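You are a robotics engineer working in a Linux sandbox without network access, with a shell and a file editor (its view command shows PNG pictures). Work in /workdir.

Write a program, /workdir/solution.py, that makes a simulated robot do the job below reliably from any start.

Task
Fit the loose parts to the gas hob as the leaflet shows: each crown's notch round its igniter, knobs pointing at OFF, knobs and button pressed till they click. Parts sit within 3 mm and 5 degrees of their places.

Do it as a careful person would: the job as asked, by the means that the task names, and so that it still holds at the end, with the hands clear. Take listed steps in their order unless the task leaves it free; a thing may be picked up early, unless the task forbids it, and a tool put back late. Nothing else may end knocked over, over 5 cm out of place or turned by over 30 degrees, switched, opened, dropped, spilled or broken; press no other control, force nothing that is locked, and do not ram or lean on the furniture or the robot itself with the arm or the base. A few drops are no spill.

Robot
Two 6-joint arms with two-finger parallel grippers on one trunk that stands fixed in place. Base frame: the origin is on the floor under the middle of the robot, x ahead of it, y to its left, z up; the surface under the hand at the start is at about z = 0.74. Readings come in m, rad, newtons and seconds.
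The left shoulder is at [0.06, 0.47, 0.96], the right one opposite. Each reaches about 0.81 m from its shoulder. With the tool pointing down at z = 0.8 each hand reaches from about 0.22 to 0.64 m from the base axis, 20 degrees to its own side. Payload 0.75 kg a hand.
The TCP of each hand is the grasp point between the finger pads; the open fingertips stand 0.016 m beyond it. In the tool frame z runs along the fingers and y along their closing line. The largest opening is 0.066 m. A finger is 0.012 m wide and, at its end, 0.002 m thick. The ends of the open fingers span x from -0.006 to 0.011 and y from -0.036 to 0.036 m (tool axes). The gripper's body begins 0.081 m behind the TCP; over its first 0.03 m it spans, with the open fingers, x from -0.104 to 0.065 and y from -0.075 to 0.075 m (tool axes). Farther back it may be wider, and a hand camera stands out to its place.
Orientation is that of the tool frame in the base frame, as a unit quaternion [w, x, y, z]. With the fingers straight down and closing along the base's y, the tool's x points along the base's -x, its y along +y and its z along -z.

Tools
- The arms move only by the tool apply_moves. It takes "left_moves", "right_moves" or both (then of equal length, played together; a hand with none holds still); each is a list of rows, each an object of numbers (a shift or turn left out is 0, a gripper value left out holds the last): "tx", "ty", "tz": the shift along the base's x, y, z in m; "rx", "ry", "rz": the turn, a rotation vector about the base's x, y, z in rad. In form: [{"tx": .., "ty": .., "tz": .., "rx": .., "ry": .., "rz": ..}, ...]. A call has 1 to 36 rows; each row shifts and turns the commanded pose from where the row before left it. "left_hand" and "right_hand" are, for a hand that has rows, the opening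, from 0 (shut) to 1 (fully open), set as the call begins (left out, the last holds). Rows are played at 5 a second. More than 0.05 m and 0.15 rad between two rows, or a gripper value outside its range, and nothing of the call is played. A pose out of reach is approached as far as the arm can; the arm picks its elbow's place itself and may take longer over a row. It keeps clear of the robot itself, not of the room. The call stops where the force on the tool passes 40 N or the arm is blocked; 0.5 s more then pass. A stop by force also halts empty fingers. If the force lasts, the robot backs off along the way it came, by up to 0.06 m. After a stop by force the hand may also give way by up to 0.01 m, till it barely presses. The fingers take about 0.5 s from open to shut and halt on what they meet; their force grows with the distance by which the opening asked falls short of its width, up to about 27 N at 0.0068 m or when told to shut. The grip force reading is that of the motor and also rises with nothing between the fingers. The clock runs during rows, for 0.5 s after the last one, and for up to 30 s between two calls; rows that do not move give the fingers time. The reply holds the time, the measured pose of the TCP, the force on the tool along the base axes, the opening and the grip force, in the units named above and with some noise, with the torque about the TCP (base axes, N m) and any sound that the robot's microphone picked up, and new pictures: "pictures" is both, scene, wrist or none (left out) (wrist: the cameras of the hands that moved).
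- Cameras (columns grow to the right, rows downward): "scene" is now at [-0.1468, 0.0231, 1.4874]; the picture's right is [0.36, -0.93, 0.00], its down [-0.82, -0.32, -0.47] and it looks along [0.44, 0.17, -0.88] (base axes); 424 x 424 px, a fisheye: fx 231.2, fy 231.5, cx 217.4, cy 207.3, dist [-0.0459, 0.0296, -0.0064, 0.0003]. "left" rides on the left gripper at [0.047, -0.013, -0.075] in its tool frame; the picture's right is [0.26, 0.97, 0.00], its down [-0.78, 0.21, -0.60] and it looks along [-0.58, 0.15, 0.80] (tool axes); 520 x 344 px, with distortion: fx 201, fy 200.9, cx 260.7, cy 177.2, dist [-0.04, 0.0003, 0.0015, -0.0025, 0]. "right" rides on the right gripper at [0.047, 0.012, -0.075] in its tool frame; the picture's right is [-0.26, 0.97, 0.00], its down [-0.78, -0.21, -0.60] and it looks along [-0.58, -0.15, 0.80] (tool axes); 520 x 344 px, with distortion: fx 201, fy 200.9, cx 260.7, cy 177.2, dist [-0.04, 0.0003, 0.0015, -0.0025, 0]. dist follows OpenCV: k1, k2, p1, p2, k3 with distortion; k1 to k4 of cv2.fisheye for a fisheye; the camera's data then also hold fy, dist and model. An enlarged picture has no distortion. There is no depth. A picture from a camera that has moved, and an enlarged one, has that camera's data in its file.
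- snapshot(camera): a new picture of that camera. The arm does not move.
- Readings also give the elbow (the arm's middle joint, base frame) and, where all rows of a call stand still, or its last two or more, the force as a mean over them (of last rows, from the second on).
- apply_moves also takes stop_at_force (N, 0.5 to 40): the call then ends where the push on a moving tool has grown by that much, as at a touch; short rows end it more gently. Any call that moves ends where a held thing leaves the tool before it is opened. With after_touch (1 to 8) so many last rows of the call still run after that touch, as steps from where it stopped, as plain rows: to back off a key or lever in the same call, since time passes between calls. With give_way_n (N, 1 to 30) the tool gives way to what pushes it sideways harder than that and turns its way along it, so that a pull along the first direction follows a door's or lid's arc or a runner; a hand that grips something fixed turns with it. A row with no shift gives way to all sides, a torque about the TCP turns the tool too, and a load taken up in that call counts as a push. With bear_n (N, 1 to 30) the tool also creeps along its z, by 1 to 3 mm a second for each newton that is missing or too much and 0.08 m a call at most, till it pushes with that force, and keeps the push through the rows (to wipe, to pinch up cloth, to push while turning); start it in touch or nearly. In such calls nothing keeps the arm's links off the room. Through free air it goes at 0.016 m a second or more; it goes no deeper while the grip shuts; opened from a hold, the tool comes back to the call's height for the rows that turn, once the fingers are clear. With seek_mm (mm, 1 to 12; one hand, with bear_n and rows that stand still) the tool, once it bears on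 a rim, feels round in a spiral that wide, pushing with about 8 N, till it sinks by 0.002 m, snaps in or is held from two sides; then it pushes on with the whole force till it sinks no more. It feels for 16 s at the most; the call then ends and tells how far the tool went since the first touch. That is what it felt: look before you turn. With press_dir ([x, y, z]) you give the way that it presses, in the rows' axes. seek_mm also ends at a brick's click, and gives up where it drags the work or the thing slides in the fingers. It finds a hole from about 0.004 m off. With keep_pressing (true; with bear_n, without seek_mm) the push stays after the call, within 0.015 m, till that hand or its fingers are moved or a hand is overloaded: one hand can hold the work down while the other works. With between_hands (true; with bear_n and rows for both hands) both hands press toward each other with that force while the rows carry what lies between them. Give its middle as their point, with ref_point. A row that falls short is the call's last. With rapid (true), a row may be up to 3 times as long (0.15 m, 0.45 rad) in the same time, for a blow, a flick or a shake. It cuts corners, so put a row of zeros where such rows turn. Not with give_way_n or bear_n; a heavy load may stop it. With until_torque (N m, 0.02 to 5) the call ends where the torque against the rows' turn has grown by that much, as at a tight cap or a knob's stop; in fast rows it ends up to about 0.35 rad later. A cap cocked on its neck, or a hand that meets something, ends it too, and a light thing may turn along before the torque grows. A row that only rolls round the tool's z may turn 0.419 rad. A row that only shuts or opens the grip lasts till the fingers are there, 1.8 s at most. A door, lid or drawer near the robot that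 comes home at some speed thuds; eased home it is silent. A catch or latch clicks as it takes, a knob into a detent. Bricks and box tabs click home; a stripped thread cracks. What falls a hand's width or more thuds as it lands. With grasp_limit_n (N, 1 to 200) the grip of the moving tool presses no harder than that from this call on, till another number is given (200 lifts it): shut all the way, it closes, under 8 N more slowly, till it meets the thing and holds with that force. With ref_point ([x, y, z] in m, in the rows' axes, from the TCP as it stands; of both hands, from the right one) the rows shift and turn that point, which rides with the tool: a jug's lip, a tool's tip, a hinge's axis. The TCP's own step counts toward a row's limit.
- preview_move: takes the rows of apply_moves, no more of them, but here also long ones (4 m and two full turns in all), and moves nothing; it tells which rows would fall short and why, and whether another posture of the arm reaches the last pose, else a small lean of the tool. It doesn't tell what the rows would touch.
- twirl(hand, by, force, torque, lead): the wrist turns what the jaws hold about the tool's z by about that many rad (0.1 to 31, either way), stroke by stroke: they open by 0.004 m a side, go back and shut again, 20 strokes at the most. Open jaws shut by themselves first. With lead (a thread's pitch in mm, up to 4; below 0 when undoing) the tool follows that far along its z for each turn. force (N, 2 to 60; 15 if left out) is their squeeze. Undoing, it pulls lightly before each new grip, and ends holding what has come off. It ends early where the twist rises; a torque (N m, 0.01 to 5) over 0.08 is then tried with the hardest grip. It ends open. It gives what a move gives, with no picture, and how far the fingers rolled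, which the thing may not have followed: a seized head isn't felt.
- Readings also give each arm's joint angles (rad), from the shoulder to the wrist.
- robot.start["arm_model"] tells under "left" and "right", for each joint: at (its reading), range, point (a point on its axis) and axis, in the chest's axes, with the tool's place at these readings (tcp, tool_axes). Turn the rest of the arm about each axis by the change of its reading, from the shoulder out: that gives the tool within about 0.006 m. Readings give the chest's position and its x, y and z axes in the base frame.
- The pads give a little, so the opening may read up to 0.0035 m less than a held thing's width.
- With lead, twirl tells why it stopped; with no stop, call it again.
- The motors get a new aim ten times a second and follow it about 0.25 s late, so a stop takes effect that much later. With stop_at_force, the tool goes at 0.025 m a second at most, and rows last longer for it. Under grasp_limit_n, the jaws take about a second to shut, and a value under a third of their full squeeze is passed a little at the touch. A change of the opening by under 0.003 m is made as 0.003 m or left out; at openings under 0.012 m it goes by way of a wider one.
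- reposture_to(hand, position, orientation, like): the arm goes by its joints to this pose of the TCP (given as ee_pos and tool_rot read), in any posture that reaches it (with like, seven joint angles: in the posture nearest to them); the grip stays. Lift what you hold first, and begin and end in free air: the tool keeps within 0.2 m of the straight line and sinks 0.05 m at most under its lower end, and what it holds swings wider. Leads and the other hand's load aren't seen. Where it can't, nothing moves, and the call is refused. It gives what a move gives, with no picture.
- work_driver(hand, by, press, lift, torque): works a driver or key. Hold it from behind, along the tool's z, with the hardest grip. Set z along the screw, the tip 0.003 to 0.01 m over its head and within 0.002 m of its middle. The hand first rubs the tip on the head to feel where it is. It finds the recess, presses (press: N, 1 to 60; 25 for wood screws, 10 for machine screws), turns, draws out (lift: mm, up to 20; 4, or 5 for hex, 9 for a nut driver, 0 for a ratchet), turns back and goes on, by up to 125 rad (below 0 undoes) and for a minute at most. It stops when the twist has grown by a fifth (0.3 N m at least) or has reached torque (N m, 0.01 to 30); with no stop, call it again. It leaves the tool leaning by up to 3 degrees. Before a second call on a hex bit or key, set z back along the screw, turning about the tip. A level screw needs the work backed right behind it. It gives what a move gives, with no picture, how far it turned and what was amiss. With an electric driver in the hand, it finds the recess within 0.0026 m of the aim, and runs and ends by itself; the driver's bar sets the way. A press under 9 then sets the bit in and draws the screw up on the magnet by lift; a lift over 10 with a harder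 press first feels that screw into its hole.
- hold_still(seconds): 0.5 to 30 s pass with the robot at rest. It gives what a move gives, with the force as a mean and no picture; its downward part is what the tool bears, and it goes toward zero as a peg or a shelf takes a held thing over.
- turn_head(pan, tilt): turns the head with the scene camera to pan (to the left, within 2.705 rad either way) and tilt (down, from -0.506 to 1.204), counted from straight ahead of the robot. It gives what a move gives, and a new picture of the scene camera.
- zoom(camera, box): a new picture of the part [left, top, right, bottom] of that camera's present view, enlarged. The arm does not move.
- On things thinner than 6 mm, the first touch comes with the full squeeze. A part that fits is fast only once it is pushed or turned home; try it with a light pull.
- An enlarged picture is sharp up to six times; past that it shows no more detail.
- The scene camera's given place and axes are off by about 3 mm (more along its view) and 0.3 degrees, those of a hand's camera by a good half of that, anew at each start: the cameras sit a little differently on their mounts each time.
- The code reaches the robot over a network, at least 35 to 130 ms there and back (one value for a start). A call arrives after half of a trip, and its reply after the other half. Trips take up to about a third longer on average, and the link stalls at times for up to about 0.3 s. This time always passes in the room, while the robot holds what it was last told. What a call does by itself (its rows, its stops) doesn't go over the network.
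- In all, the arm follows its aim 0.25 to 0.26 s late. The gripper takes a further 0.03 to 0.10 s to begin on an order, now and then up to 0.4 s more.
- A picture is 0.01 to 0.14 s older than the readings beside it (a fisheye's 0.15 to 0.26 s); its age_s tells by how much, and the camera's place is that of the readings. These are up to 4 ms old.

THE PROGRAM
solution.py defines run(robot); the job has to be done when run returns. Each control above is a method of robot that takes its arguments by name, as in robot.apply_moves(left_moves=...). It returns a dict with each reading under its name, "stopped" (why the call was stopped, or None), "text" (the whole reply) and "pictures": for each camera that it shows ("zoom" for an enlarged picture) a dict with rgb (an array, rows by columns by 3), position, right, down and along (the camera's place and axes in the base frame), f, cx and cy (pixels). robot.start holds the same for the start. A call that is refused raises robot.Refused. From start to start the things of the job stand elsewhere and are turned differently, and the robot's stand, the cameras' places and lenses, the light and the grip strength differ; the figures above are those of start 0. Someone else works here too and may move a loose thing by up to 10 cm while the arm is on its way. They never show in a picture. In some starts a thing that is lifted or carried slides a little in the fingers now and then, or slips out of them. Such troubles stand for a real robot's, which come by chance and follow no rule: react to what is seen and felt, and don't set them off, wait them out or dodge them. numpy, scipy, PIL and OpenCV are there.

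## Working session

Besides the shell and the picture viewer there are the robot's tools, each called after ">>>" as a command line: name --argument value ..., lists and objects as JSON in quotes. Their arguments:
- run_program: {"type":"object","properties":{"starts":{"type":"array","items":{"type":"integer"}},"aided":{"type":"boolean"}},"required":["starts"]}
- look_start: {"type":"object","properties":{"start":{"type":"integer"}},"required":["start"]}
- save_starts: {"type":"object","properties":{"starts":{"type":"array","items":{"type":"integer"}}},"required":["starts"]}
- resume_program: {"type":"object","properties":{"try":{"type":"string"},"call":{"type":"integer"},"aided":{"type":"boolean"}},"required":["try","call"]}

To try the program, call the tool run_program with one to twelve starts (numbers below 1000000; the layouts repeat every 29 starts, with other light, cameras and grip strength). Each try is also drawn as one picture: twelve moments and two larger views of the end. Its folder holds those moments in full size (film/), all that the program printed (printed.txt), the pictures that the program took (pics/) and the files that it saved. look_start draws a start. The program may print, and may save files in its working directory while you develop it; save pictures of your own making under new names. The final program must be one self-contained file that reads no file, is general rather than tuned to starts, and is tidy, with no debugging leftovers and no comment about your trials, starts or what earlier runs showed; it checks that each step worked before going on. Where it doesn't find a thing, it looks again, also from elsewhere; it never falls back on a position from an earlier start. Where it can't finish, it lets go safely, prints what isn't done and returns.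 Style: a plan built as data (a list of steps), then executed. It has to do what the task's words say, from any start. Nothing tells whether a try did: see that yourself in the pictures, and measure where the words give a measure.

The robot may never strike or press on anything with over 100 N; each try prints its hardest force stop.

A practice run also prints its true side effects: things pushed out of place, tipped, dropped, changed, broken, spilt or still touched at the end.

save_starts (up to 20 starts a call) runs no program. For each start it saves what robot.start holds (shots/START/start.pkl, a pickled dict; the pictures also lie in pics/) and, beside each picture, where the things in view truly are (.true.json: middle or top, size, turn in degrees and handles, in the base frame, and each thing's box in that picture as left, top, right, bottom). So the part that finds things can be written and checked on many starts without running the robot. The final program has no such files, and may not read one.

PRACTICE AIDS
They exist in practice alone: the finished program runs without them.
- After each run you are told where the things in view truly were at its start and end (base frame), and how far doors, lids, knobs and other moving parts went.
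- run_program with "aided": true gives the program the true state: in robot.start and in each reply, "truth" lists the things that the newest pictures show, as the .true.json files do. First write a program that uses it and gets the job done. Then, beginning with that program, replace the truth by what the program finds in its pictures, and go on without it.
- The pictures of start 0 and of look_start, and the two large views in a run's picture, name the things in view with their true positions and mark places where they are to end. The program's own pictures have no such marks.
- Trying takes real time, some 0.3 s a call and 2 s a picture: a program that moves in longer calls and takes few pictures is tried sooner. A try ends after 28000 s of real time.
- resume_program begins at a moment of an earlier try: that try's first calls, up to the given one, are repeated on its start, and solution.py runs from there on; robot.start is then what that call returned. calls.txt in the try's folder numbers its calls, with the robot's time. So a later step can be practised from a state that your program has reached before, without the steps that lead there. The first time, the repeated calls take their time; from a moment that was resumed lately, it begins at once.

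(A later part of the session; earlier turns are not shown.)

>>> run_program --starts '[0]' --aided true

```text
start 0: the program ran to its end; ended at 6 s after 2 calls; force stops 0; side effects: none; picture: runs/004_start0/film.png
truly, at the start (base frame, m): medium burner crown middle [0.565, -0.045, 0.751], turned -83.0 degrees; medium burner cap middle [0.379, -0.324, 0.746], turned -61.0 degrees; pan support middle [0.342, 0.635, 0.763], turned -93.0 degrees; medium burner crown middle [0.296, -0.009, 0.751], turned -101.0 degrees; medium burner cap middle [0.594, -0.14, 0.746], turned -74.0 degrees; pan support middle [0.513, 0.645, 0.763], turned -98.0 degrees; small burner crown middle [0.455, -0.009, 0.751], turned -142.0 degrees; small burner cap middle [0.358, -0.126, 0.746], turned -170.0 degrees; pan support middle [0.456, 0.842, 0.763], turned 156.0 degrees; hob knob middle [0.274, -0.134, 0.752], turned -26.0 degrees; hob knob middle [0.331, -0.204, 0.752], turned 177.0 degrees; hob knob middle [0.524, -0.334, 0.752], turned 150.0 degrees; spark button cap middle [0.475, -0.154, 0.748], turned 39.0 degrees; gas hob middle [0.44, 0.3, 0.773], turned -90.0 degrees
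truly, at the end (base frame, m): medium burner crown middle [0.565, -0.045, 0.751], turned -83.0 degrees; medium burner cap middle [0.379, -0.324, 0.746], turned -61.0 degrees; pan support middle [0.342, 0.635, 0.763], turned -93.0 degrees; medium burner crown middle [0.296, -0.009, 0.751], turned -101.0 degrees; medium burner cap middle [0.594, -0.14, 0.746], turned -74.0 degrees; pan support middle [0.513, 0.645, 0.763], turned -98.0 degrees; small burner crown middle [0.455, -0.009, 0.751], turned -142.0 degrees; small burner cap middle [0.358, -0.126, 0.746], turned -170.0 degrees; pan support middle [0.456, 0.842, 0.763], turned 156.0 degrees; hob knob middle [0.274, -0.134, 0.752], turned -26.0 degrees; hob knob middle [0.331, -0.204, 0.752], turned 177.0 degrees; hob knob middle [0.524, -0.334, 0.752], turned 150.0 degrees; spark button cap middle [0.475, -0.154, 0.748], turned 39.0 degrees
: [0.18, -0.2, 0.04]
left_grip_width: 0.0659
left_finger_force: 0.0
left_joint angles: [-0.864, 0.042, 0.0, 1.543, 0.003, 1.574, -0.866]
left_elbow: [0.107, 0.5251, 1.257]
right_ee_pos: [0.2985, -0.4979, 1.0545]
right_tool_rot: [-0.006, -0.002, 1.0, 0.001]
right_ft_force: [6.2, -0.1, 3.3]
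right_ft_torque: [-0.06, 0.11, -0.05]
right_grip_width: 0.0659
right_finger_force: 0.0
right_joint angles: [-0.117, -0.384, 0.0, 1.976, 0.0, 1.562, -0.12]
right_elbow: [0.003, -0.4631, 1.26]
chest position: [0.0, 0.0, 0.96]
chest axes: [[1.0, 0.0, 0.0], [0.0, 1.0, 0.0], [0.0, 0.0, 1.0]]
head pan, tilt: [0.4, 0.752]
{'name': 'medium burner crown', 'centre': [0.565, -0.045, 0.751], 'size': [0.073, 0.073, 0.023], 'yaw': -83.0, 'tilt': 0, 'foot_top_z': [0.74, 0.763]}
{'name': 'medium burner cap', 'centre': [0.379, -0.324, 0.746], 'size': [0.062, 0.062, 0.012], 'yaw': -61.0, 'tilt': 0, 'foot_top_z': [0.74, 0.752]}
{'name': 'pan support', 'centre': [0.342, 0.635, 0.763], 'size': [0.143, 0.143, 0.046], 'yaw': -93.0, 'tilt': 0, 'foot_top_z': [0.74, 0.786]}
{'name': 'medium burner crown', 'centre': [0.296, -0.009, 0.751], 'size': [0.073, 0.073, 0.023], 'yaw': -101.0, 'tilt': 0, 'foot_top_z': [0.74, 0.763]}
{'name': 'medium burner cap', 'centre': [0.594, -0.14, 0.746], 'size': [0.062, 0.062, 0.012], 'yaw': -74.0, 'tilt': 0, 'foot_top_z': [0.74, 0.752]}
{'name': 'pan support', 'centre': [0.513, 0.645, 0.763], 'size': [0.143, 0.143, 0.046], 'yaw': -98.0, 'tilt': 0, 'foot_top_z': [0.74, 0.786]}
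{'name': 'small burner crown', 'centre': [0.455, -0.009, 0.751], 'size': [0.059, 0.059, 0.023], 'yaw': -142.0, 'tilt': 0, 'foot_top_z': [0.74, 0.763]}
{'name': 'small burner cap', 'centre': [0.358, -0.126, 0.746], 'size': [0.048, 0.048, 0.012], 'yaw': -170.0, 'tilt': 0, 'foot_top_z': [0.74, 0.752]}
{'name': 'pan support', 'centre': [0.456, 0.842, 0.763], 'size': [0.143, 0.143, 0.046], 'yaw': 156.0, 'tilt': 0, 'foot_top_z': [0.74, 0.786]}
{'name': 'hob knob', 'centre': [0.274, -0.134, 0.752], 'size': [0.036, 0.036, 0.024], 'yaw': -26.0, 'tilt': 0, 'foot_top_z': [0.74, 0.764]}
{'name': 'hob knob', 'centre': [0.331, -0.204, 0.752], 'size': [0.036, 0.036, 0.024], 'yaw': 177.0, 'tilt': 0, 'foot_top_z': [0.74, 0.764]}
{'name': 'hob knob', 'centre': [0.524, -0.334, 0.752], 'size': [0.036, 0.036, 0.024], 'yaw': 150.0, 'tilt': 0, 'foot_top_z': [0.74, 0.764]}
{'name': 'spark button cap', 'centre': [0.475, -0.154, 0.748], 'size': [0.018, 0.018, 0.016], 'yaw': 39.0, 'tilt': 0, 'foot_top_z': [0.74, 0.756]}
```

```bash
cd /workdir; ls -R runs/004_start0; head -c 600 runs/004_start0/printed.txt; cat runs/004_start0/calls.txt
```

```text
runs/004_start0:
calls.txt
film
film.png
pics
printed.txt
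sc.pkl
sc.png
solution.py

runs/004_start0/film:
00_0s.png
01_0s.png
02_0s.png
03_6s.png
04_6s.png
05_6s.png
06_6s.png
07_6s.png
08_6s.png
09_6s.png
10_6s.png
11_6s.png

runs/004_start0/pics:
000_left.json
000_left.png
000_right.json
000_right.png
000_scene.json
000_scene.png
002_scene.json
002_scene.png
dict_keys(['stopped', 'text', 'clock', 'left_ee_pos', 'left_tool_rot', 'left_ft_force', 'left_ft_torque', 'left_grip_width', 'left_finger_force', 'left_joint angles', 'left_elbow', 'right_ee_pos', 'right_tool_rot', 'right_ft_force', 'right_ft_torque', 'right_grip_width', 'right_finger_force', 'right_joint angles', 'right_elbow', 'chest position', 'chest axes', 'head pan, tilt', 'truth', 'pictures', 'arm_model'])
[{'name': 'medium burner crown', 'centre': [0.565, -0.045, 0.751], 'size': [0.073, 0.073, 0.023], 'yaw': -83.0, 'tilt': 0, 'foot_top_z': [0.74, 0.763]}, {'name': 'medium burner cap', '1 4.6 s apply_moves
2 5.8 s turn_head
```

```bash
cd /workdir; cat > solution.py <<'E'
import numpy as np, cv2, pickle
from scipy.spatial.transform import Rotation as Rot
def save(n,p):
    cv2.imwrite(n+'.png',p['rgb'][:,:,::-1]); pickle.dump(p,open(n+'.pkl','wb'))
def rows(d,r=(0,0,0),n=None):
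    d=np.array(d,float); r=np.array(r,float)
    n=n or int(max(1,np.ceil(np.linalg.norm(d)/0.04),np.ceil(np.linalg.norm(r)/0.12)))
    return [dict(zip(['tx','ty','tz','rx','ry','rz'],map(float,np.r_[d,r]/n)))]*n
def proj(p,X):
    X=np.array(X,float)-p['position']; c=np.array([X@p['right'],X@p['down'],X@p['along']])
    r=np.hypot(c[0],c[1]); th=np.arctan2(r,c[2]); k=p['dist']
    td=th*(1+k[0]*th**2+k[1]*th**4+k[2]*th**6+k[3]*th**8)
    return np.array([p['cx']+p['f']*td*c[0]/r,p['cy']+p['fy']*td*c[1]/r])
def run(robot):
    s=robot.start
    r=robot.apply_moves(left_moves=rows(np.array([0.3,0.75,1.05])-s['left_ee_pos'],n=20),right_moves=rows(np.array([0.3,-0.5,1.05])-s['right_ee_pos'],n=20))
    r=robot.turn_head(pan=0.3,tilt=0.7)
    p=r['pictures']['scene']; save('sc',p)
    for n,c,w in [('leaf',[0.77,0.28,0.87],56),('hob',[0.44,0.3,0.78],75)]:
        u=proj(p,c); b=[int(u[0]-w),int(u[1]-w*0.7),int(u[0]+w),int(u[1]+w*0.7)]
        z=robot.zoom(camera='scene',box=b); save('z_'+n,z['pictures']['zoom'])
        print(z['text'][:200], {k:v for k,v in z['pictures']['zoom'].items() if k!='rgb'}, z['pictures']['zoom']['rgb'].shape)
        mx,my=(b[0]+b[2])//2,(b[1]+b[3])//2
        for i,bb in enumerate([[b[0],b[1],mx+4,my+4],[mx-4,b[1],b[2],my+4],[b[0],my-4,mx+4,b[3]],[mx-4,my-4,b[2],b[3]]]):
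            z=robot.zoom(camera='scene',box=bb); save('z_%s_%d'%(n,i),z['pictures']['zoom'])
E
```

```text
(no output)
```

>>> run_program --starts '[0]'

```text
start 0: the program ran to its end; ended at 7 s after 12 calls; force stops 0; side effects: none; picture: runs/005_start0/film.png
truly, at the start (base frame, m): medium burner crown middle [0.565, -0.045, 0.751], turned -83.0 degrees; medium burner cap middle [0.379, -0.324, 0.746], turned -61.0 degrees; pan support middle [0.342, 0.635, 0.763], turned -93.0 degrees; medium burner crown middle [0.296, -0.009, 0.751], turned -101.0 degrees; medium burner cap middle [0.594, -0.14, 0.746], turned -74.0 degrees; pan support middle [0.513, 0.645, 0.763], turned -98.0 degrees; small burner crown middle [0.455, -0.009, 0.751], turned -142.0 degrees; small burner cap middle [0.358, -0.126, 0.746], turned -170.0 degrees; pan support middle [0.456, 0.842, 0.763], turned 156.0 degrees; hob knob middle [0.274, -0.134, 0.752], turned -26.0 degrees; hob knob middle [0.331, -0.204, 0.752], turned 177.0 degrees; hob knob middle [0.524, -0.334, 0.752], turned 150.0 degrees; spark button cap middle [0.475, -0.154, 0.748], turned 39.0 degrees; gas hob middle [0.44, 0.3, 0.773], turned -90.0 degrees
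truly, at the end (base frame, m): medium burner crown middle [0.565, -0.045, 0.751], turned -83.0 degrees; medium burner cap middle [0.379, -0.324, 0.746], turned -61.0 degrees; pan support middle [0.342, 0.635, 0.763], turned -93.0 degrees; medium burner crown middle [0.296, -0.009, 0.751], turned -101.0 degrees; medium burner cap middle [0.594, -0.14, 0.746], turned -74.0 degrees; pan support middle [0.513, 0.645, 0.763], turned -98.0 degrees; small burner crown middle [0.455, -0.009, 0.751], turned -142.0 degrees; small burner cap middle [0.358, -0.126, 0.746], turned -170.0 degrees; pan support middle [0.456, 0.842, 0.763], turned 156.0 degrees; hob knob middle [0.274, -0.134, 0.752], turned -26.0 degrees; hob knob middle [0.331, -0.204, 0.752], turned 177.0 degrees; hob knob middle [0.524, -0.334, 0.752], turned 150.0 degrees; spark button cap middle [0.475, -0.154, 0.748], turned 39.0 degrees
3.60 times; it has an f, cx and cy of its own {'position': array([-0.1259,  0.025 ,  1.5161]), 'right': array([ 0.2945, -0.9557,  0.    ]), 'down': array([-0.616 , -0.1898, -0.7646]), 'along': array([ 0.7307,  0.2251, -0.6445]), 'f': 832.0, 'cx': 197.4, 'cy': 297.2, 'age_s': 0.23} (424, 424, 3)
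2.51 times; it has an f, cx and cy of its own {'position': array([-0.1259,  0.025 ,  1.5161]), 'right': array([ 0.2945, -0.9557,  0.    ]), 'down': array([-0.6159, -0.1898, -0.7646]), 'along': array([ 0.7307,  0.2251, -0.6445]), 'f': 580.5, 'cx': 283.2, 'cy': 100.5, 'age_s': 0.245} (424, 424, 3)
```

```bash
cd /workdir; cat > tools/mont.py <<'E'
import sys,cv2,numpy as np
out,cols,scale=sys.argv[1],int(sys.argv[2]),float(sys.argv[3])
ims=[cv2.imread(f) for f in sys.argv[4:]]
h=max(i.shape[0] for i in ims); w=max(i.shape[1] for i in ims)
L=[]
for f,i in zip(sys.argv[4:],ims):
    c=np.zeros((h,w,3),np.uint8); c[:i.shape[0],:i.shape[1]]=i
    c=cv2.resize(c,None,fx=scale,fy=scale,interpolation=cv2.INTER_CUBIC if scale>=1 else cv2.INTER_AREA)
    cv2.putText(c,f.split('/')[-1][:-4],(3,12),0,0.45,(0,255,255),1); L.append(c)
while len(L)%cols: L.append(L[0]*0)
cv2.imwrite(out,np.vstack([np.hstack(L[i:i+cols]) for i in range(0,len(L),cols)]))
E
cd runs/005_start0; python3 ../../tools/mont.py ../../view/a.png 2 1.7 z_leaf_?.png;  python3 ../../tools/mont.py ../../view/b.png 2 1.5 z_hob_?.png
```

```text
(no output)
```

View /workdir/view/a.png

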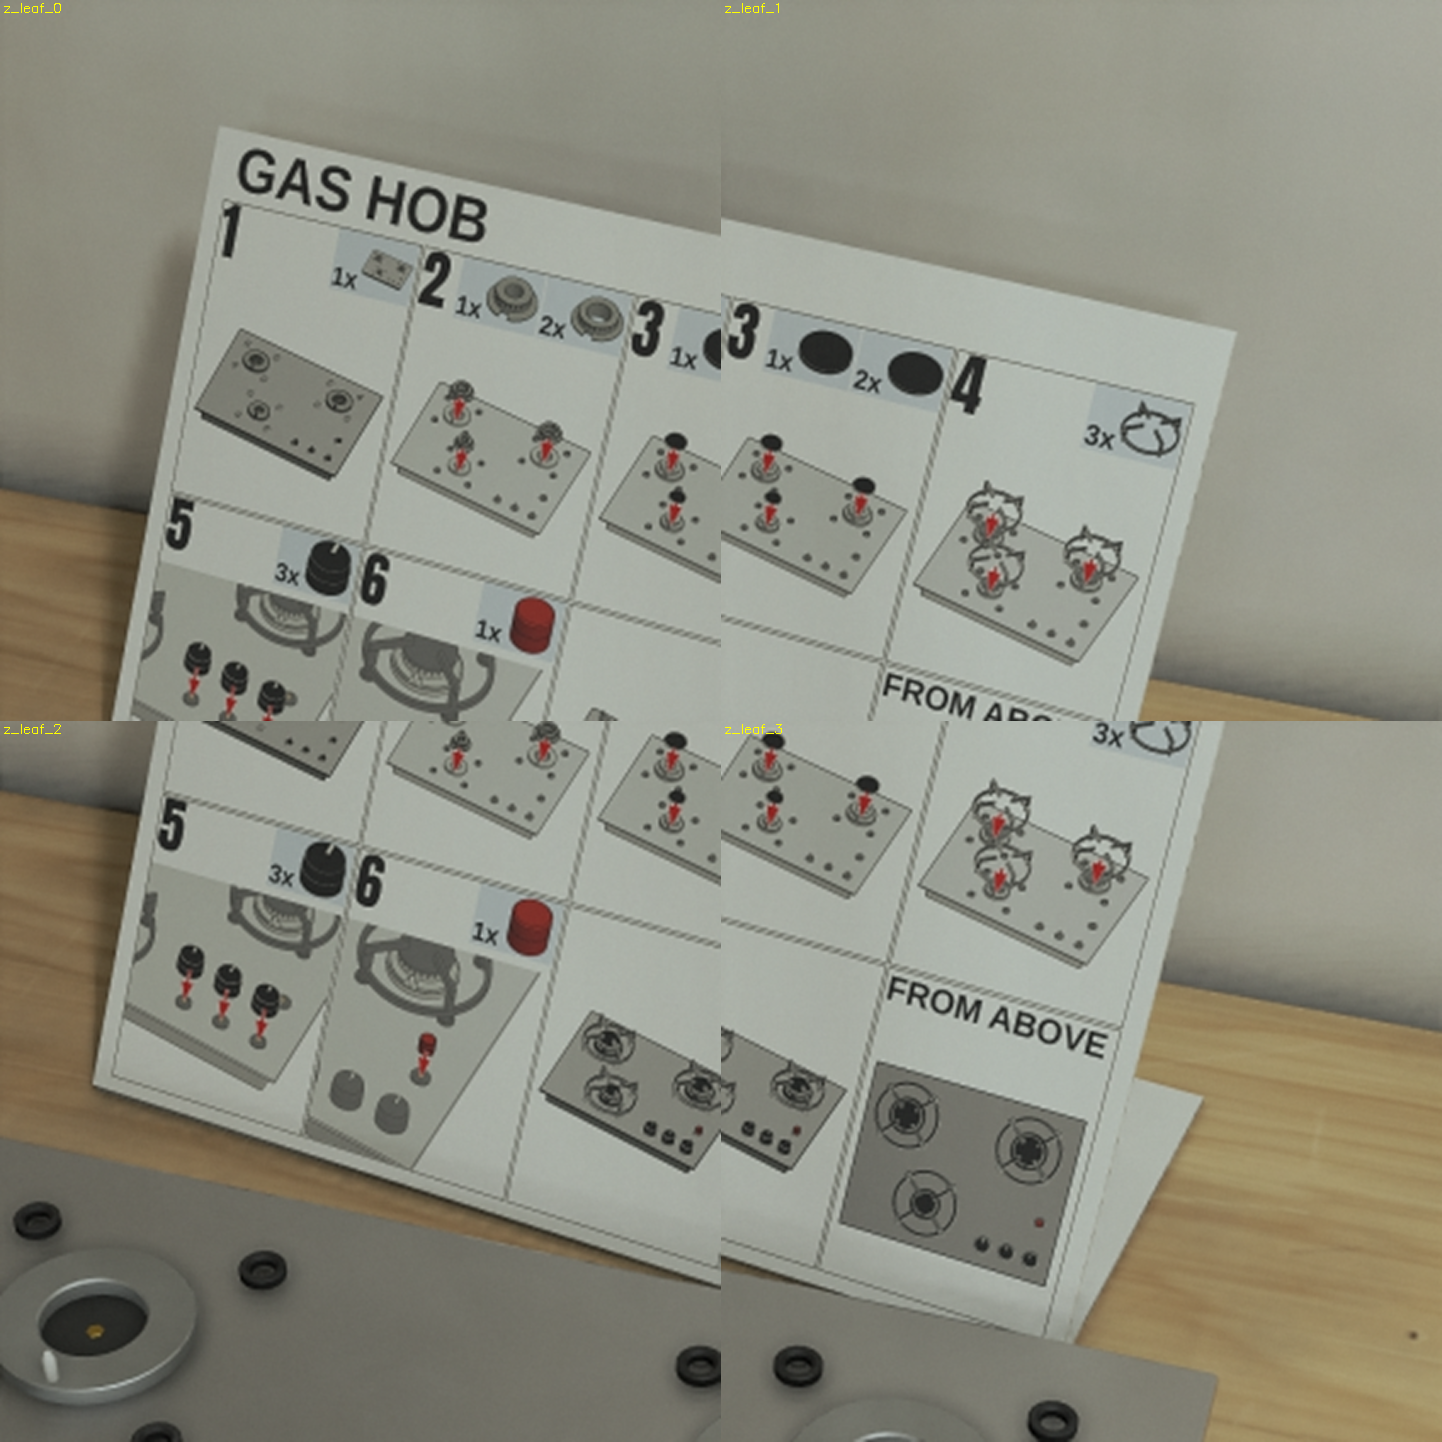

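View /workdir/view/b.png

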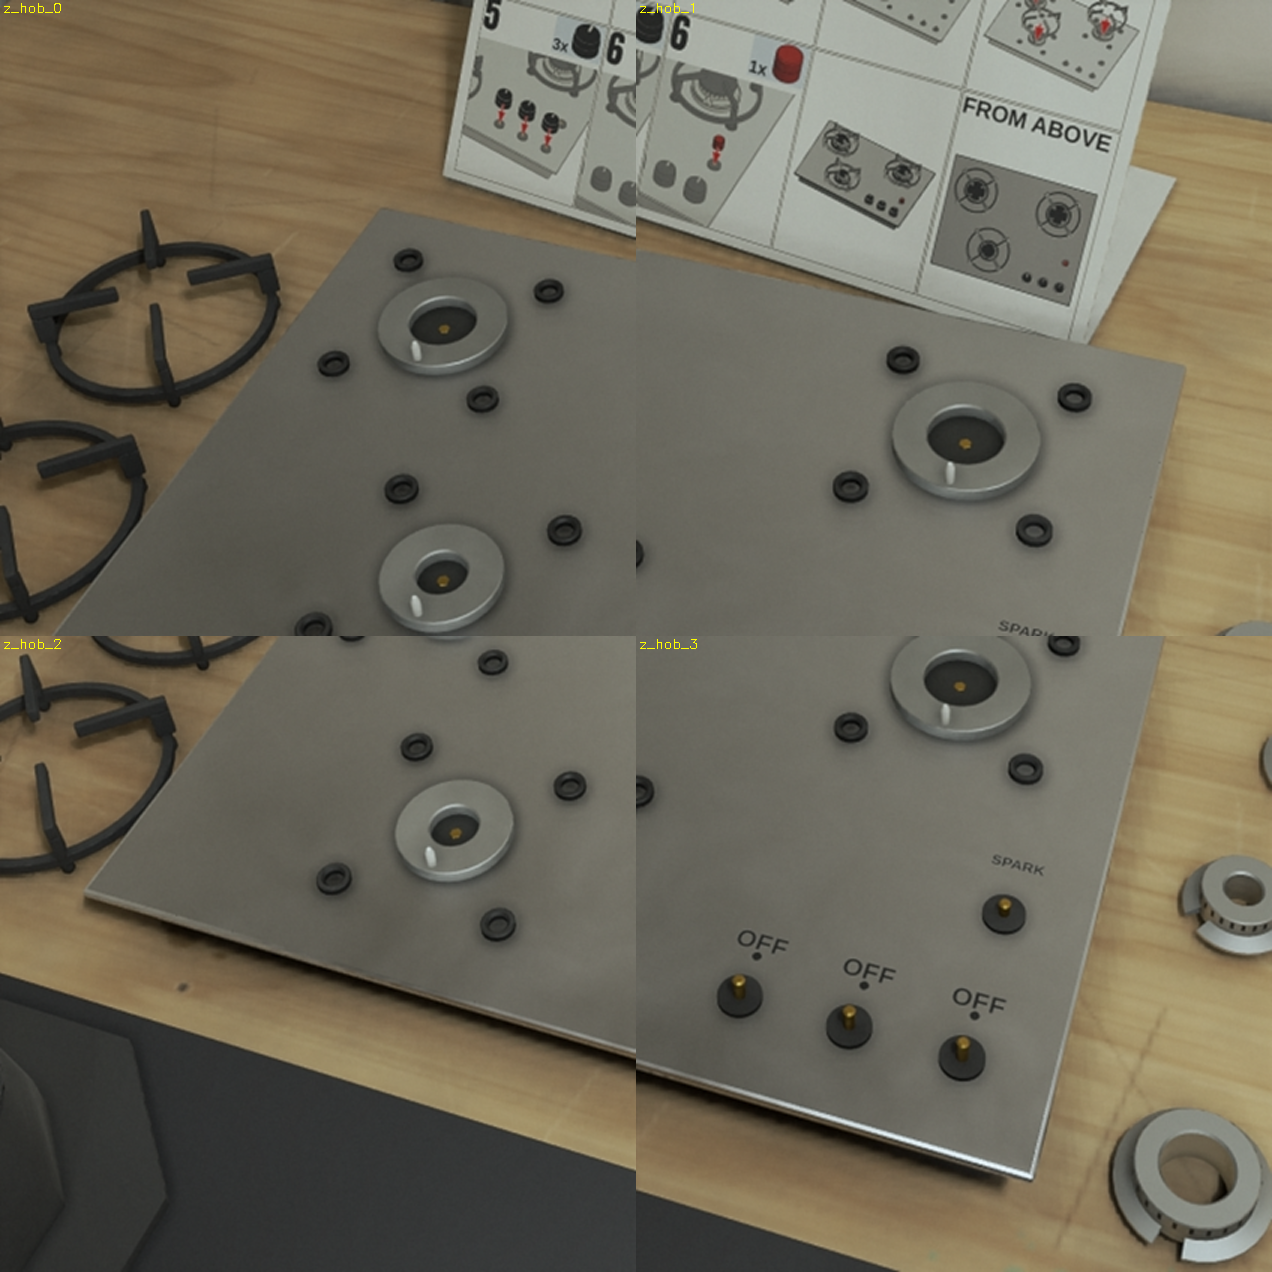

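```bash
cd /workdir; mkdir -p dev; cat > dev/base0.py <<'E'
import numpy as np, cv2, pickle, time
from scipy.spatial.transform import Rotation as Rot
np.set_printoptions(precision=4,suppress=True,linewidth=160)
def quat(q): return Rot.from_quat([q[1],q[2],q[3],q[0]]).as_matrix()
DOWN=np.diag([-1.,1,-1])
def Rz(a): return Rot.from_rotvec([0,0,a]).as_matrix()
def Ry(a): return Rot.from_rotvec([0,a,0]).as_matrix()
def Rx(a): return Rot.from_rotvec([a,0,0]).as_matrix()
def rows(d,r=(0,0,0),n=None,step=0.04):
    d=np.array(d,float); r=np.array(r,float)
    n=n or int(max(1,np.ceil(np.linalg.norm(d)/step),np.ceil(np.linalg.norm(r)/0.12)))
    return [dict(zip(['tx','ty','tz','rx','ry','rz'],map(float,np.r_[d,r]/n)))]*n
def proj(p,X):
    X=np.array(X,float)-p['position']; c=np.array([X@p['right'],X@p['down'],X@p['along']])
    if p.get('model')=='fisheye':
        r=np.hypot(c[0],c[1]); th=np.arctan2(r,c[2]); k=p['dist']
        td=th*(1+k[0]*th**2+k[1]*th**4+k[2]*th**6+k[3]*th**8)
        return np.array([p['cx']+p['f']*td*c[0]/r,p['cy']+p['fy']*td*c[1]/r])
    return np.array([p['cx']+p['f']*c[0]/c[2],p['cy']+p['f']*c[1]/c[2]])
class B:
    def __init__(s,robot): s.rb=robot; s.r=robot.start; s.log=[]
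    def pose(s,h): return np.array(s.r[h+'_ee_pos']),quat(s.r[h+'_tool_rot'])
    def call(s,f,**k):
        r=getattr(s.rb,f)(**k)
        if 'left_ee_pos' in r: s.r=r
        s.log.append((f,k,{a:b for a,b in r.items() if a not in('pictures','text')}))
        return r
    def rel(s,h,d,r=(0,0,0),hand=None,n=None,step=0.04,extra=0,**k):
        if hand is not None: k[h+'_hand']=hand
        return s.call('apply_moves',**{h+'_moves':rows(d,r,n,step)+[{'tx':0.}]*extra},**k)
    def go(s,h,p,R,it=1,**k):
        for i in range(it):
            p0,R0=s.pose(h)
            r=s.rel(h,np.array(p)-p0,Rot.from_matrix(R@R0.T).as_rotvec(),**k)
        return r
    def save(s,n,p):
        cv2.imwrite(n+'.png',p['rgb'][:,:,::-1]); p=dict(p); p['read']={a:b for a,b in s.r.items() if a not in('pictures','text')}
        pickle.dump(p,open(n+'.pkl','wb')); return p
    def snap(s,c,n): return s.save(n,s.call('snapshot',camera=c)['pictures'][c])
    def zoom(s,c,box,n): return s.save(n,s.call('zoom',camera=c,box=[int(round(b)) for b in box])['pictures']['zoom'])
    def done(s): pickle.dump(s.log,open('log.pkl','wb'))
E
cat > dev/e1.py <<'E'
def run(robot):
    b=B(robot); t0=time.time()
    T=robot.start['truth']
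    def find(n,i=0): return np.array([t['centre'] for t in T if t['name']==n][i])
    b.go('left',[0.3,0.4,1.0],DOWN)
    for n,i,tag in [('medium burner crown',1,'mc'),('small burner cap',0,'sc'),('medium burner cap',0,'mcap'),('hob knob',1,'kn'),('spark button cap',0,'bt')]:
        c=find(n,i)
        b.go('right',c+[0,0,0.12],DOWN); 
        b.go('right',c+[0,0,0.055],DOWN,it=2); print(n,c,b.pose('right')[0],b.r['right_tool_rot'])
        p=b.snap('right',tag+'_0'); u=proj(p,c)
        z=b.zoom('right',[u[0]-80,max(u[1]-80,0),u[0]+80,u[1]+80],tag+'_z')
        print(z['rgb'].shape,z['f'],z['cx'],z['cy'],time.time()-t0)
        b.go('right',c+[0,0,0.12],DOWN)
    b.go('right',[0.3,-0.4,1.0],DOWN)
    for i,c in enumerate([[0.32,0.15,0.88],[0.36,0.4,0.89],[0.5,0.4,0.89],[0.5,0.2,0.89],[0.34,0.635,0.87]]):
        b.go('left',c,DOWN,it=2); print(c,b.pose('left')[0],b.r['left_tool_rot'])
        p=b.snap('left','hob%d_0'%i)
        z=b.zoom('left',[130,0,390,172],'hob%d_z'%i)
        print(z['rgb'].shape,z['f'],z['cx'],z['cy'],time.time()-t0)
    b.go('left',[0.4,0.3,0.9],DOWN,it=2)
    for ax in range(3):
        for st in [0.001]*6+[-0.001]*10+[0.002]*4:
            d=np.zeros(3); d[ax]=st
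            p0,R0=b.pose('left'); b.rel('left',d); p1,R1=b.pose('left')
            print(ax,st,((p1-p0)*1000).round(1),np.degrees(Rot.from_matrix(R1@R0.T).as_rotvec()).round(2),b.r['left_ft_force'])
    print(time.time()-t0)
    b.done()
E
cat dev/base0.py dev/e1.py > solution.py
```

```text
(no output)
```

>>> run_program --starts '[0]' --aided true

```text
start 0: the program ran to its end; ended at 91 s after 114 calls; force stops 0; side effects: none; picture: runs/006_start0/film.png
truly, at the start (base frame, m): medium burner crown middle [0.565, -0.045, 0.751], turned -83.0 degrees; medium burner cap middle [0.379, -0.324, 0.746], turned -61.0 degrees; pan support middle [0.342, 0.635, 0.763], turned -93.0 degrees; medium burner crown middle [0.296, -0.009, 0.751], turned -101.0 degrees; medium burner cap middle [0.594, -0.14, 0.746], turned -74.0 degrees; pan support middle [0.513, 0.645, 0.763], turned -98.0 degrees; small burner crown middle [0.455, -0.009, 0.751], turned -142.0 degrees; small burner cap middle [0.358, -0.126, 0.746], turned -170.0 degrees; pan support middle [0.456, 0.842, 0.763], turned 156.0 degrees; hob knob middle [0.274, -0.134, 0.752], turned -26.0 degrees; hob knob middle [0.331, -0.204, 0.752], turned 177.0 degrees; hob knob middle [0.524, -0.334, 0.752], turned 150.0 degrees; spark button cap middle [0.475, -0.154, 0.748], turned 39.0 degrees; gas hob middle [0.44, 0.3, 0.773], turned -90.0 degrees
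truly, at the end (base frame, m): medium burner crown middle [0.565, -0.045, 0.751], turned -83.0 degrees; medium burner cap middle [0.379, -0.324, 0.746], turned -61.0 degrees; pan support middle [0.342, 0.635, 0.763], turned -93.0 degrees; medium burner crown middle [0.267, -0.056, 0.751], turned -103.0 degrees; medium burner cap middle [0.594, -0.14, 0.746], turned -74.0 degrees; pan support middle [0.513, 0.645, 0.763], turned -98.0 degrees; small burner crown middle [0.455, -0.009, 0.751], turned -142.0 degrees; small burner cap middle [0.358, -0.126, 0.746], turned -170.0 degrees; pan support middle [0.456, 0.842, 0.763], turned 156.0 degrees; hob knob middle [0.274, -0.134, 0.752], turned -26.0 degrees; hob knob middle [0.331, -0.204, 0.752], turned 177.0 degrees; hob knob middle [0.524, -0.334, 0.752], turned 150.0 degrees; gas hob middle [0.44, 0.3, 0.773], turned -90.0 degrees; gas hob leaflet middle [0.777, 0.32, 0.873], turned -98.0 degrees
02 [ 0.1 -0.1  0.1] [0. 0. 0.] [-3.1, 1.3, -2.9]
0 0.002 [1.3 0.  0.7] [-0.   -0.11 -0.12] [-7.4, 2.6, -3.8]
0 0.002 [ 1.9 -0.6  2.2] [-0.11 -0.23 -0.  ] [-7.8, 3.6, -2.0]
1 0.001 [0.6 0.7 0. ] [0. 0. 0.] [-6.1, 1.9, -0.2]
1 0.001 [1.  1.6 0.1] [ 0.   -0.11 -0.  ] [-4.1, 1.0, 0.1]
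1 0.001 [0.1 0.  0.1] [0. 0. 0.] [-3.9, 2.1, 0.3]
1 0.001 [0.2 0.2 0. ] [-0.11  0.   -0.11] [-4.4, 1.6, 0.4]
1 0.001 [ 0.5  1.1 -0.1] [0. 0. 0.] [-1.6, -0.2, -0.6]
1 0.001 [0.3 0.5 0. ] [0. 0. 0.] [1.3, -1.3, 0.7]
1 -0.001 [0.1 0.3 0.1] [0. 0. 0.] [-1.2, 0.3, -0.7]
1 -0.001 [0. 0. 0.] [0. 0. 0.] [-2.4, 1.0, -0.5]
1 -0.001 [0.  0.  0.1] [ 0.   -0.    0.11] [-4.2, 3.3, -0.4]
1 -0.001 [ 0.  -0.4  0. ] [ 0.   -0.    0.11] [-6.8, 3.7, -1.2]
1 -0.001 [ 0.1 -0.4  0. ] [0. 0. 0.] [-7.9, 4.3, -1.3]
1 -0.001 [ 0.  -0.5  0.1] [0. 0. 0.] [-7.9, 4.2, -1.7]
1 -0.001 [-1.2 -1.9  0.2] [0. 0. 0.] [-8.3, 3.8, 0.7]
1 -0.001 [ 0.1 -0.7  0.1] [0. 0. 0.] [-8.0, 3.6, -0.9]
1 -0.001 [-0.4 -0.5 -0.2] [ 0.   -0.11 -0.  ] [-8.1, 3.8, -0.1]
1 -0.001 [ 0.  -1.6 -0.2] [-0.    0.11  0.  ] [-8.9, 5.4, -0.9]
1 0.002 [0.  0.  0.1] [0. 0. 0.] [-8.3, 4.7, -1.4]
1 0.002 [0.4 0.6 0.1] [-0.    0.   -0.11] [-1.8, 0.1, -0.8]
1 0.002 [ 1.   1.8 -0.1] [0. 0. 0.] [0.3, -1.2, -0.3]
1 0.002 [1.1 2.  0.1] [0. 0. 0.] [3.8, -3.2, 1.0]
2 0.001 [-0.1  0.  -0.1] [0. 0. 0.] [3.2, -1.1, -1.0]
2 0.001 [-0.4  0.2  0. ] [0.11 0.11 0.  ] [1.9, -0.7, -0.9]
2 0.001 [-0.5  0.4 -0.3] [-0.    0.11  0.  ] [3.5, -2.3, -2.1]
2 0.001 [-0.4  0.2  0.1] [0.11 0.11 0.  ] [4.6, -2.8, -3.7]
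2 0.001 [-0.8  0.4  0.3] [-0.    0.23  0.  ] [1.8, -1.5, -4.2]
2 0.001 [-0.4  0.2  0.1] [-0.    0.11  0.  ] [3.4, -2.4, -4.4]
2 -0.001 [-0.1  0.1  0.2] [0. 0. 0.] [1.0, -1.6, -3.3]
2 -0.001 [ 0.3 -0.2  0.2] [ 0.   -0.11 -0.  ] [2.4, -0.6, -1.7]
2 -0.001 [0.1 0.  0. ] [0. 0. 0.] [2.5, -1.4, -1.5]
2 -0.001 [ 1.2 -0.6  0.1] [-0.11 -0.34 -0.  ] [5.8, -2.6, 0.4]
2 -0.001 [ 0.3 -0.1  0. ] [0. 0. 0.] [1.7, -1.3, 1.7]
2 -0.001 [ 0.4 -0.1 -0.2] [-0.11 -0.23 -0.  ] [5.7, -3.3, 1.5]
2 -0.001 [ 0.4 -0.2 -0.1] [-0.11 -0.11 -0.  ] [3.6, -2.0, 2.7]
2 -0.001 [-0.3  0.3 -1.2] [ 0.   -0.11 -0.  ] [4.4, -2.8, 2.2]
2 -0.001 [ 0.3 -0.1 -0.2] [ 0.   -0.11 -0.  ] [1.5, -2.1, 3.7]
2 -0.001 [-0.4 -0.1 -0.8] [-0.11 -0.   -0.  ] [3.1, -2.1, 3.0]
2 0.002 [-0.1  0.1 -0.1] [0. 0. 0.] [1.2, 0.0, -0.5]
2 0.002 [-0.9  0.7  0. ] [0.23 0.34 0.  ] [0.2, -0.1, -1.3]
2 0.002 [-1.1  0.4 -0.1] [0.11 0.34 0.  ] [-0.8, 0.5, -3.5]
2 0.002 [-1.2  0.6  0.2] [0.11 0.23 0.  ] [-1.9, 0.3, -4.5]
63.2648811340332
```

```bash
cd /workdir/runs/006_start0; head -22 printed.txt; python3 ../../tools/mont.py ../../view/a.png 3 1.0 mc_0.png mc_z.png sc_0.png sc_z.png mcap_0.png mcap_z.png kn_0.png kn_z.png bt_z.png; python3 ../../tools/mont.py ../../view/b.png 3 1.0 hob?_?.png
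```

```text
medium burner crown [ 0.296 -0.009  0.751] [ 0.297  -0.008   0.8058] [0.003, 0.001, 1.0, 0.004]
(347, 520, 3) 423.2 269.1 300.3 4.907145977020264
small burner cap [ 0.358 -0.126  0.746] [ 0.3547 -0.1296  0.7965] [-0.004, 0.001, 1.0, -0.004]
(347, 520, 3) 423.7 247.2 283.3 8.119854211807251
medium burner cap [ 0.379 -0.324  0.746] [ 0.3753 -0.3257  0.7983] [-0.004, 0.0, 1.0, -0.003]
(347, 520, 3) 423.7 253.7 285.3 11.53583812713623
hob knob [ 0.331 -0.204  0.752] [ 0.3298 -0.2031  0.8059] [0.0, 0.001, 1.0, 0.001]
(347, 520, 3) 423.7 264.8 291.8 15.056447744369507
spark button cap [ 0.475 -0.154  0.748] [ 0.4745 -0.1535  0.8017] [-0.001, -0.003, 1.0, 0.002]
(347, 520, 3) 423.5 264.7 294.0 18.386013984680176
[0.32, 0.15, 0.88] [0.3204 0.1487 0.8795] [0.001, 0.003, 1.0, -0.001]
(347, 520, 3) 379.2 258.9 356.4 22.97284722328186
[0.36, 0.4, 0.89] [0.3614 0.3984 0.8905] [-0.002, -0.001, 1.0, -0.003]
(347, 520, 3) 379.2 258.9 356.4 25.52793288230896
[0.5, 0.4, 0.89] [0.5012 0.4002 0.8901] [0.002, 0.0, 1.0, 0.001]
(347, 520, 3) 379.2 258.9 356.4 27.45626997947693
[0.5, 0.2, 0.89] [0.5015 0.2005 0.8887] [-0.003, 0.0, 1.0, 0.001]
(347, 520, 3) 379.2 258.9 356.4 29.800079822540283
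[0.34, 0.635, 0.87] [0.3398 0.6334 0.871 ] [0.002, 0.002, 1.0, -0.004]
(347, 520, 3) 379.2 258.9 356.4 32.79185605049133
0 0.001 [ 1.6 -0.7  0.3] [-0.11 -0.12 -0.  ] [-8.6, 5.3, -1.4]
0 0.001 [ 0.6 -0.4 -0.5] [-0.11 -0.   -0.11] [-9.4, 4.5, -1.0]
```

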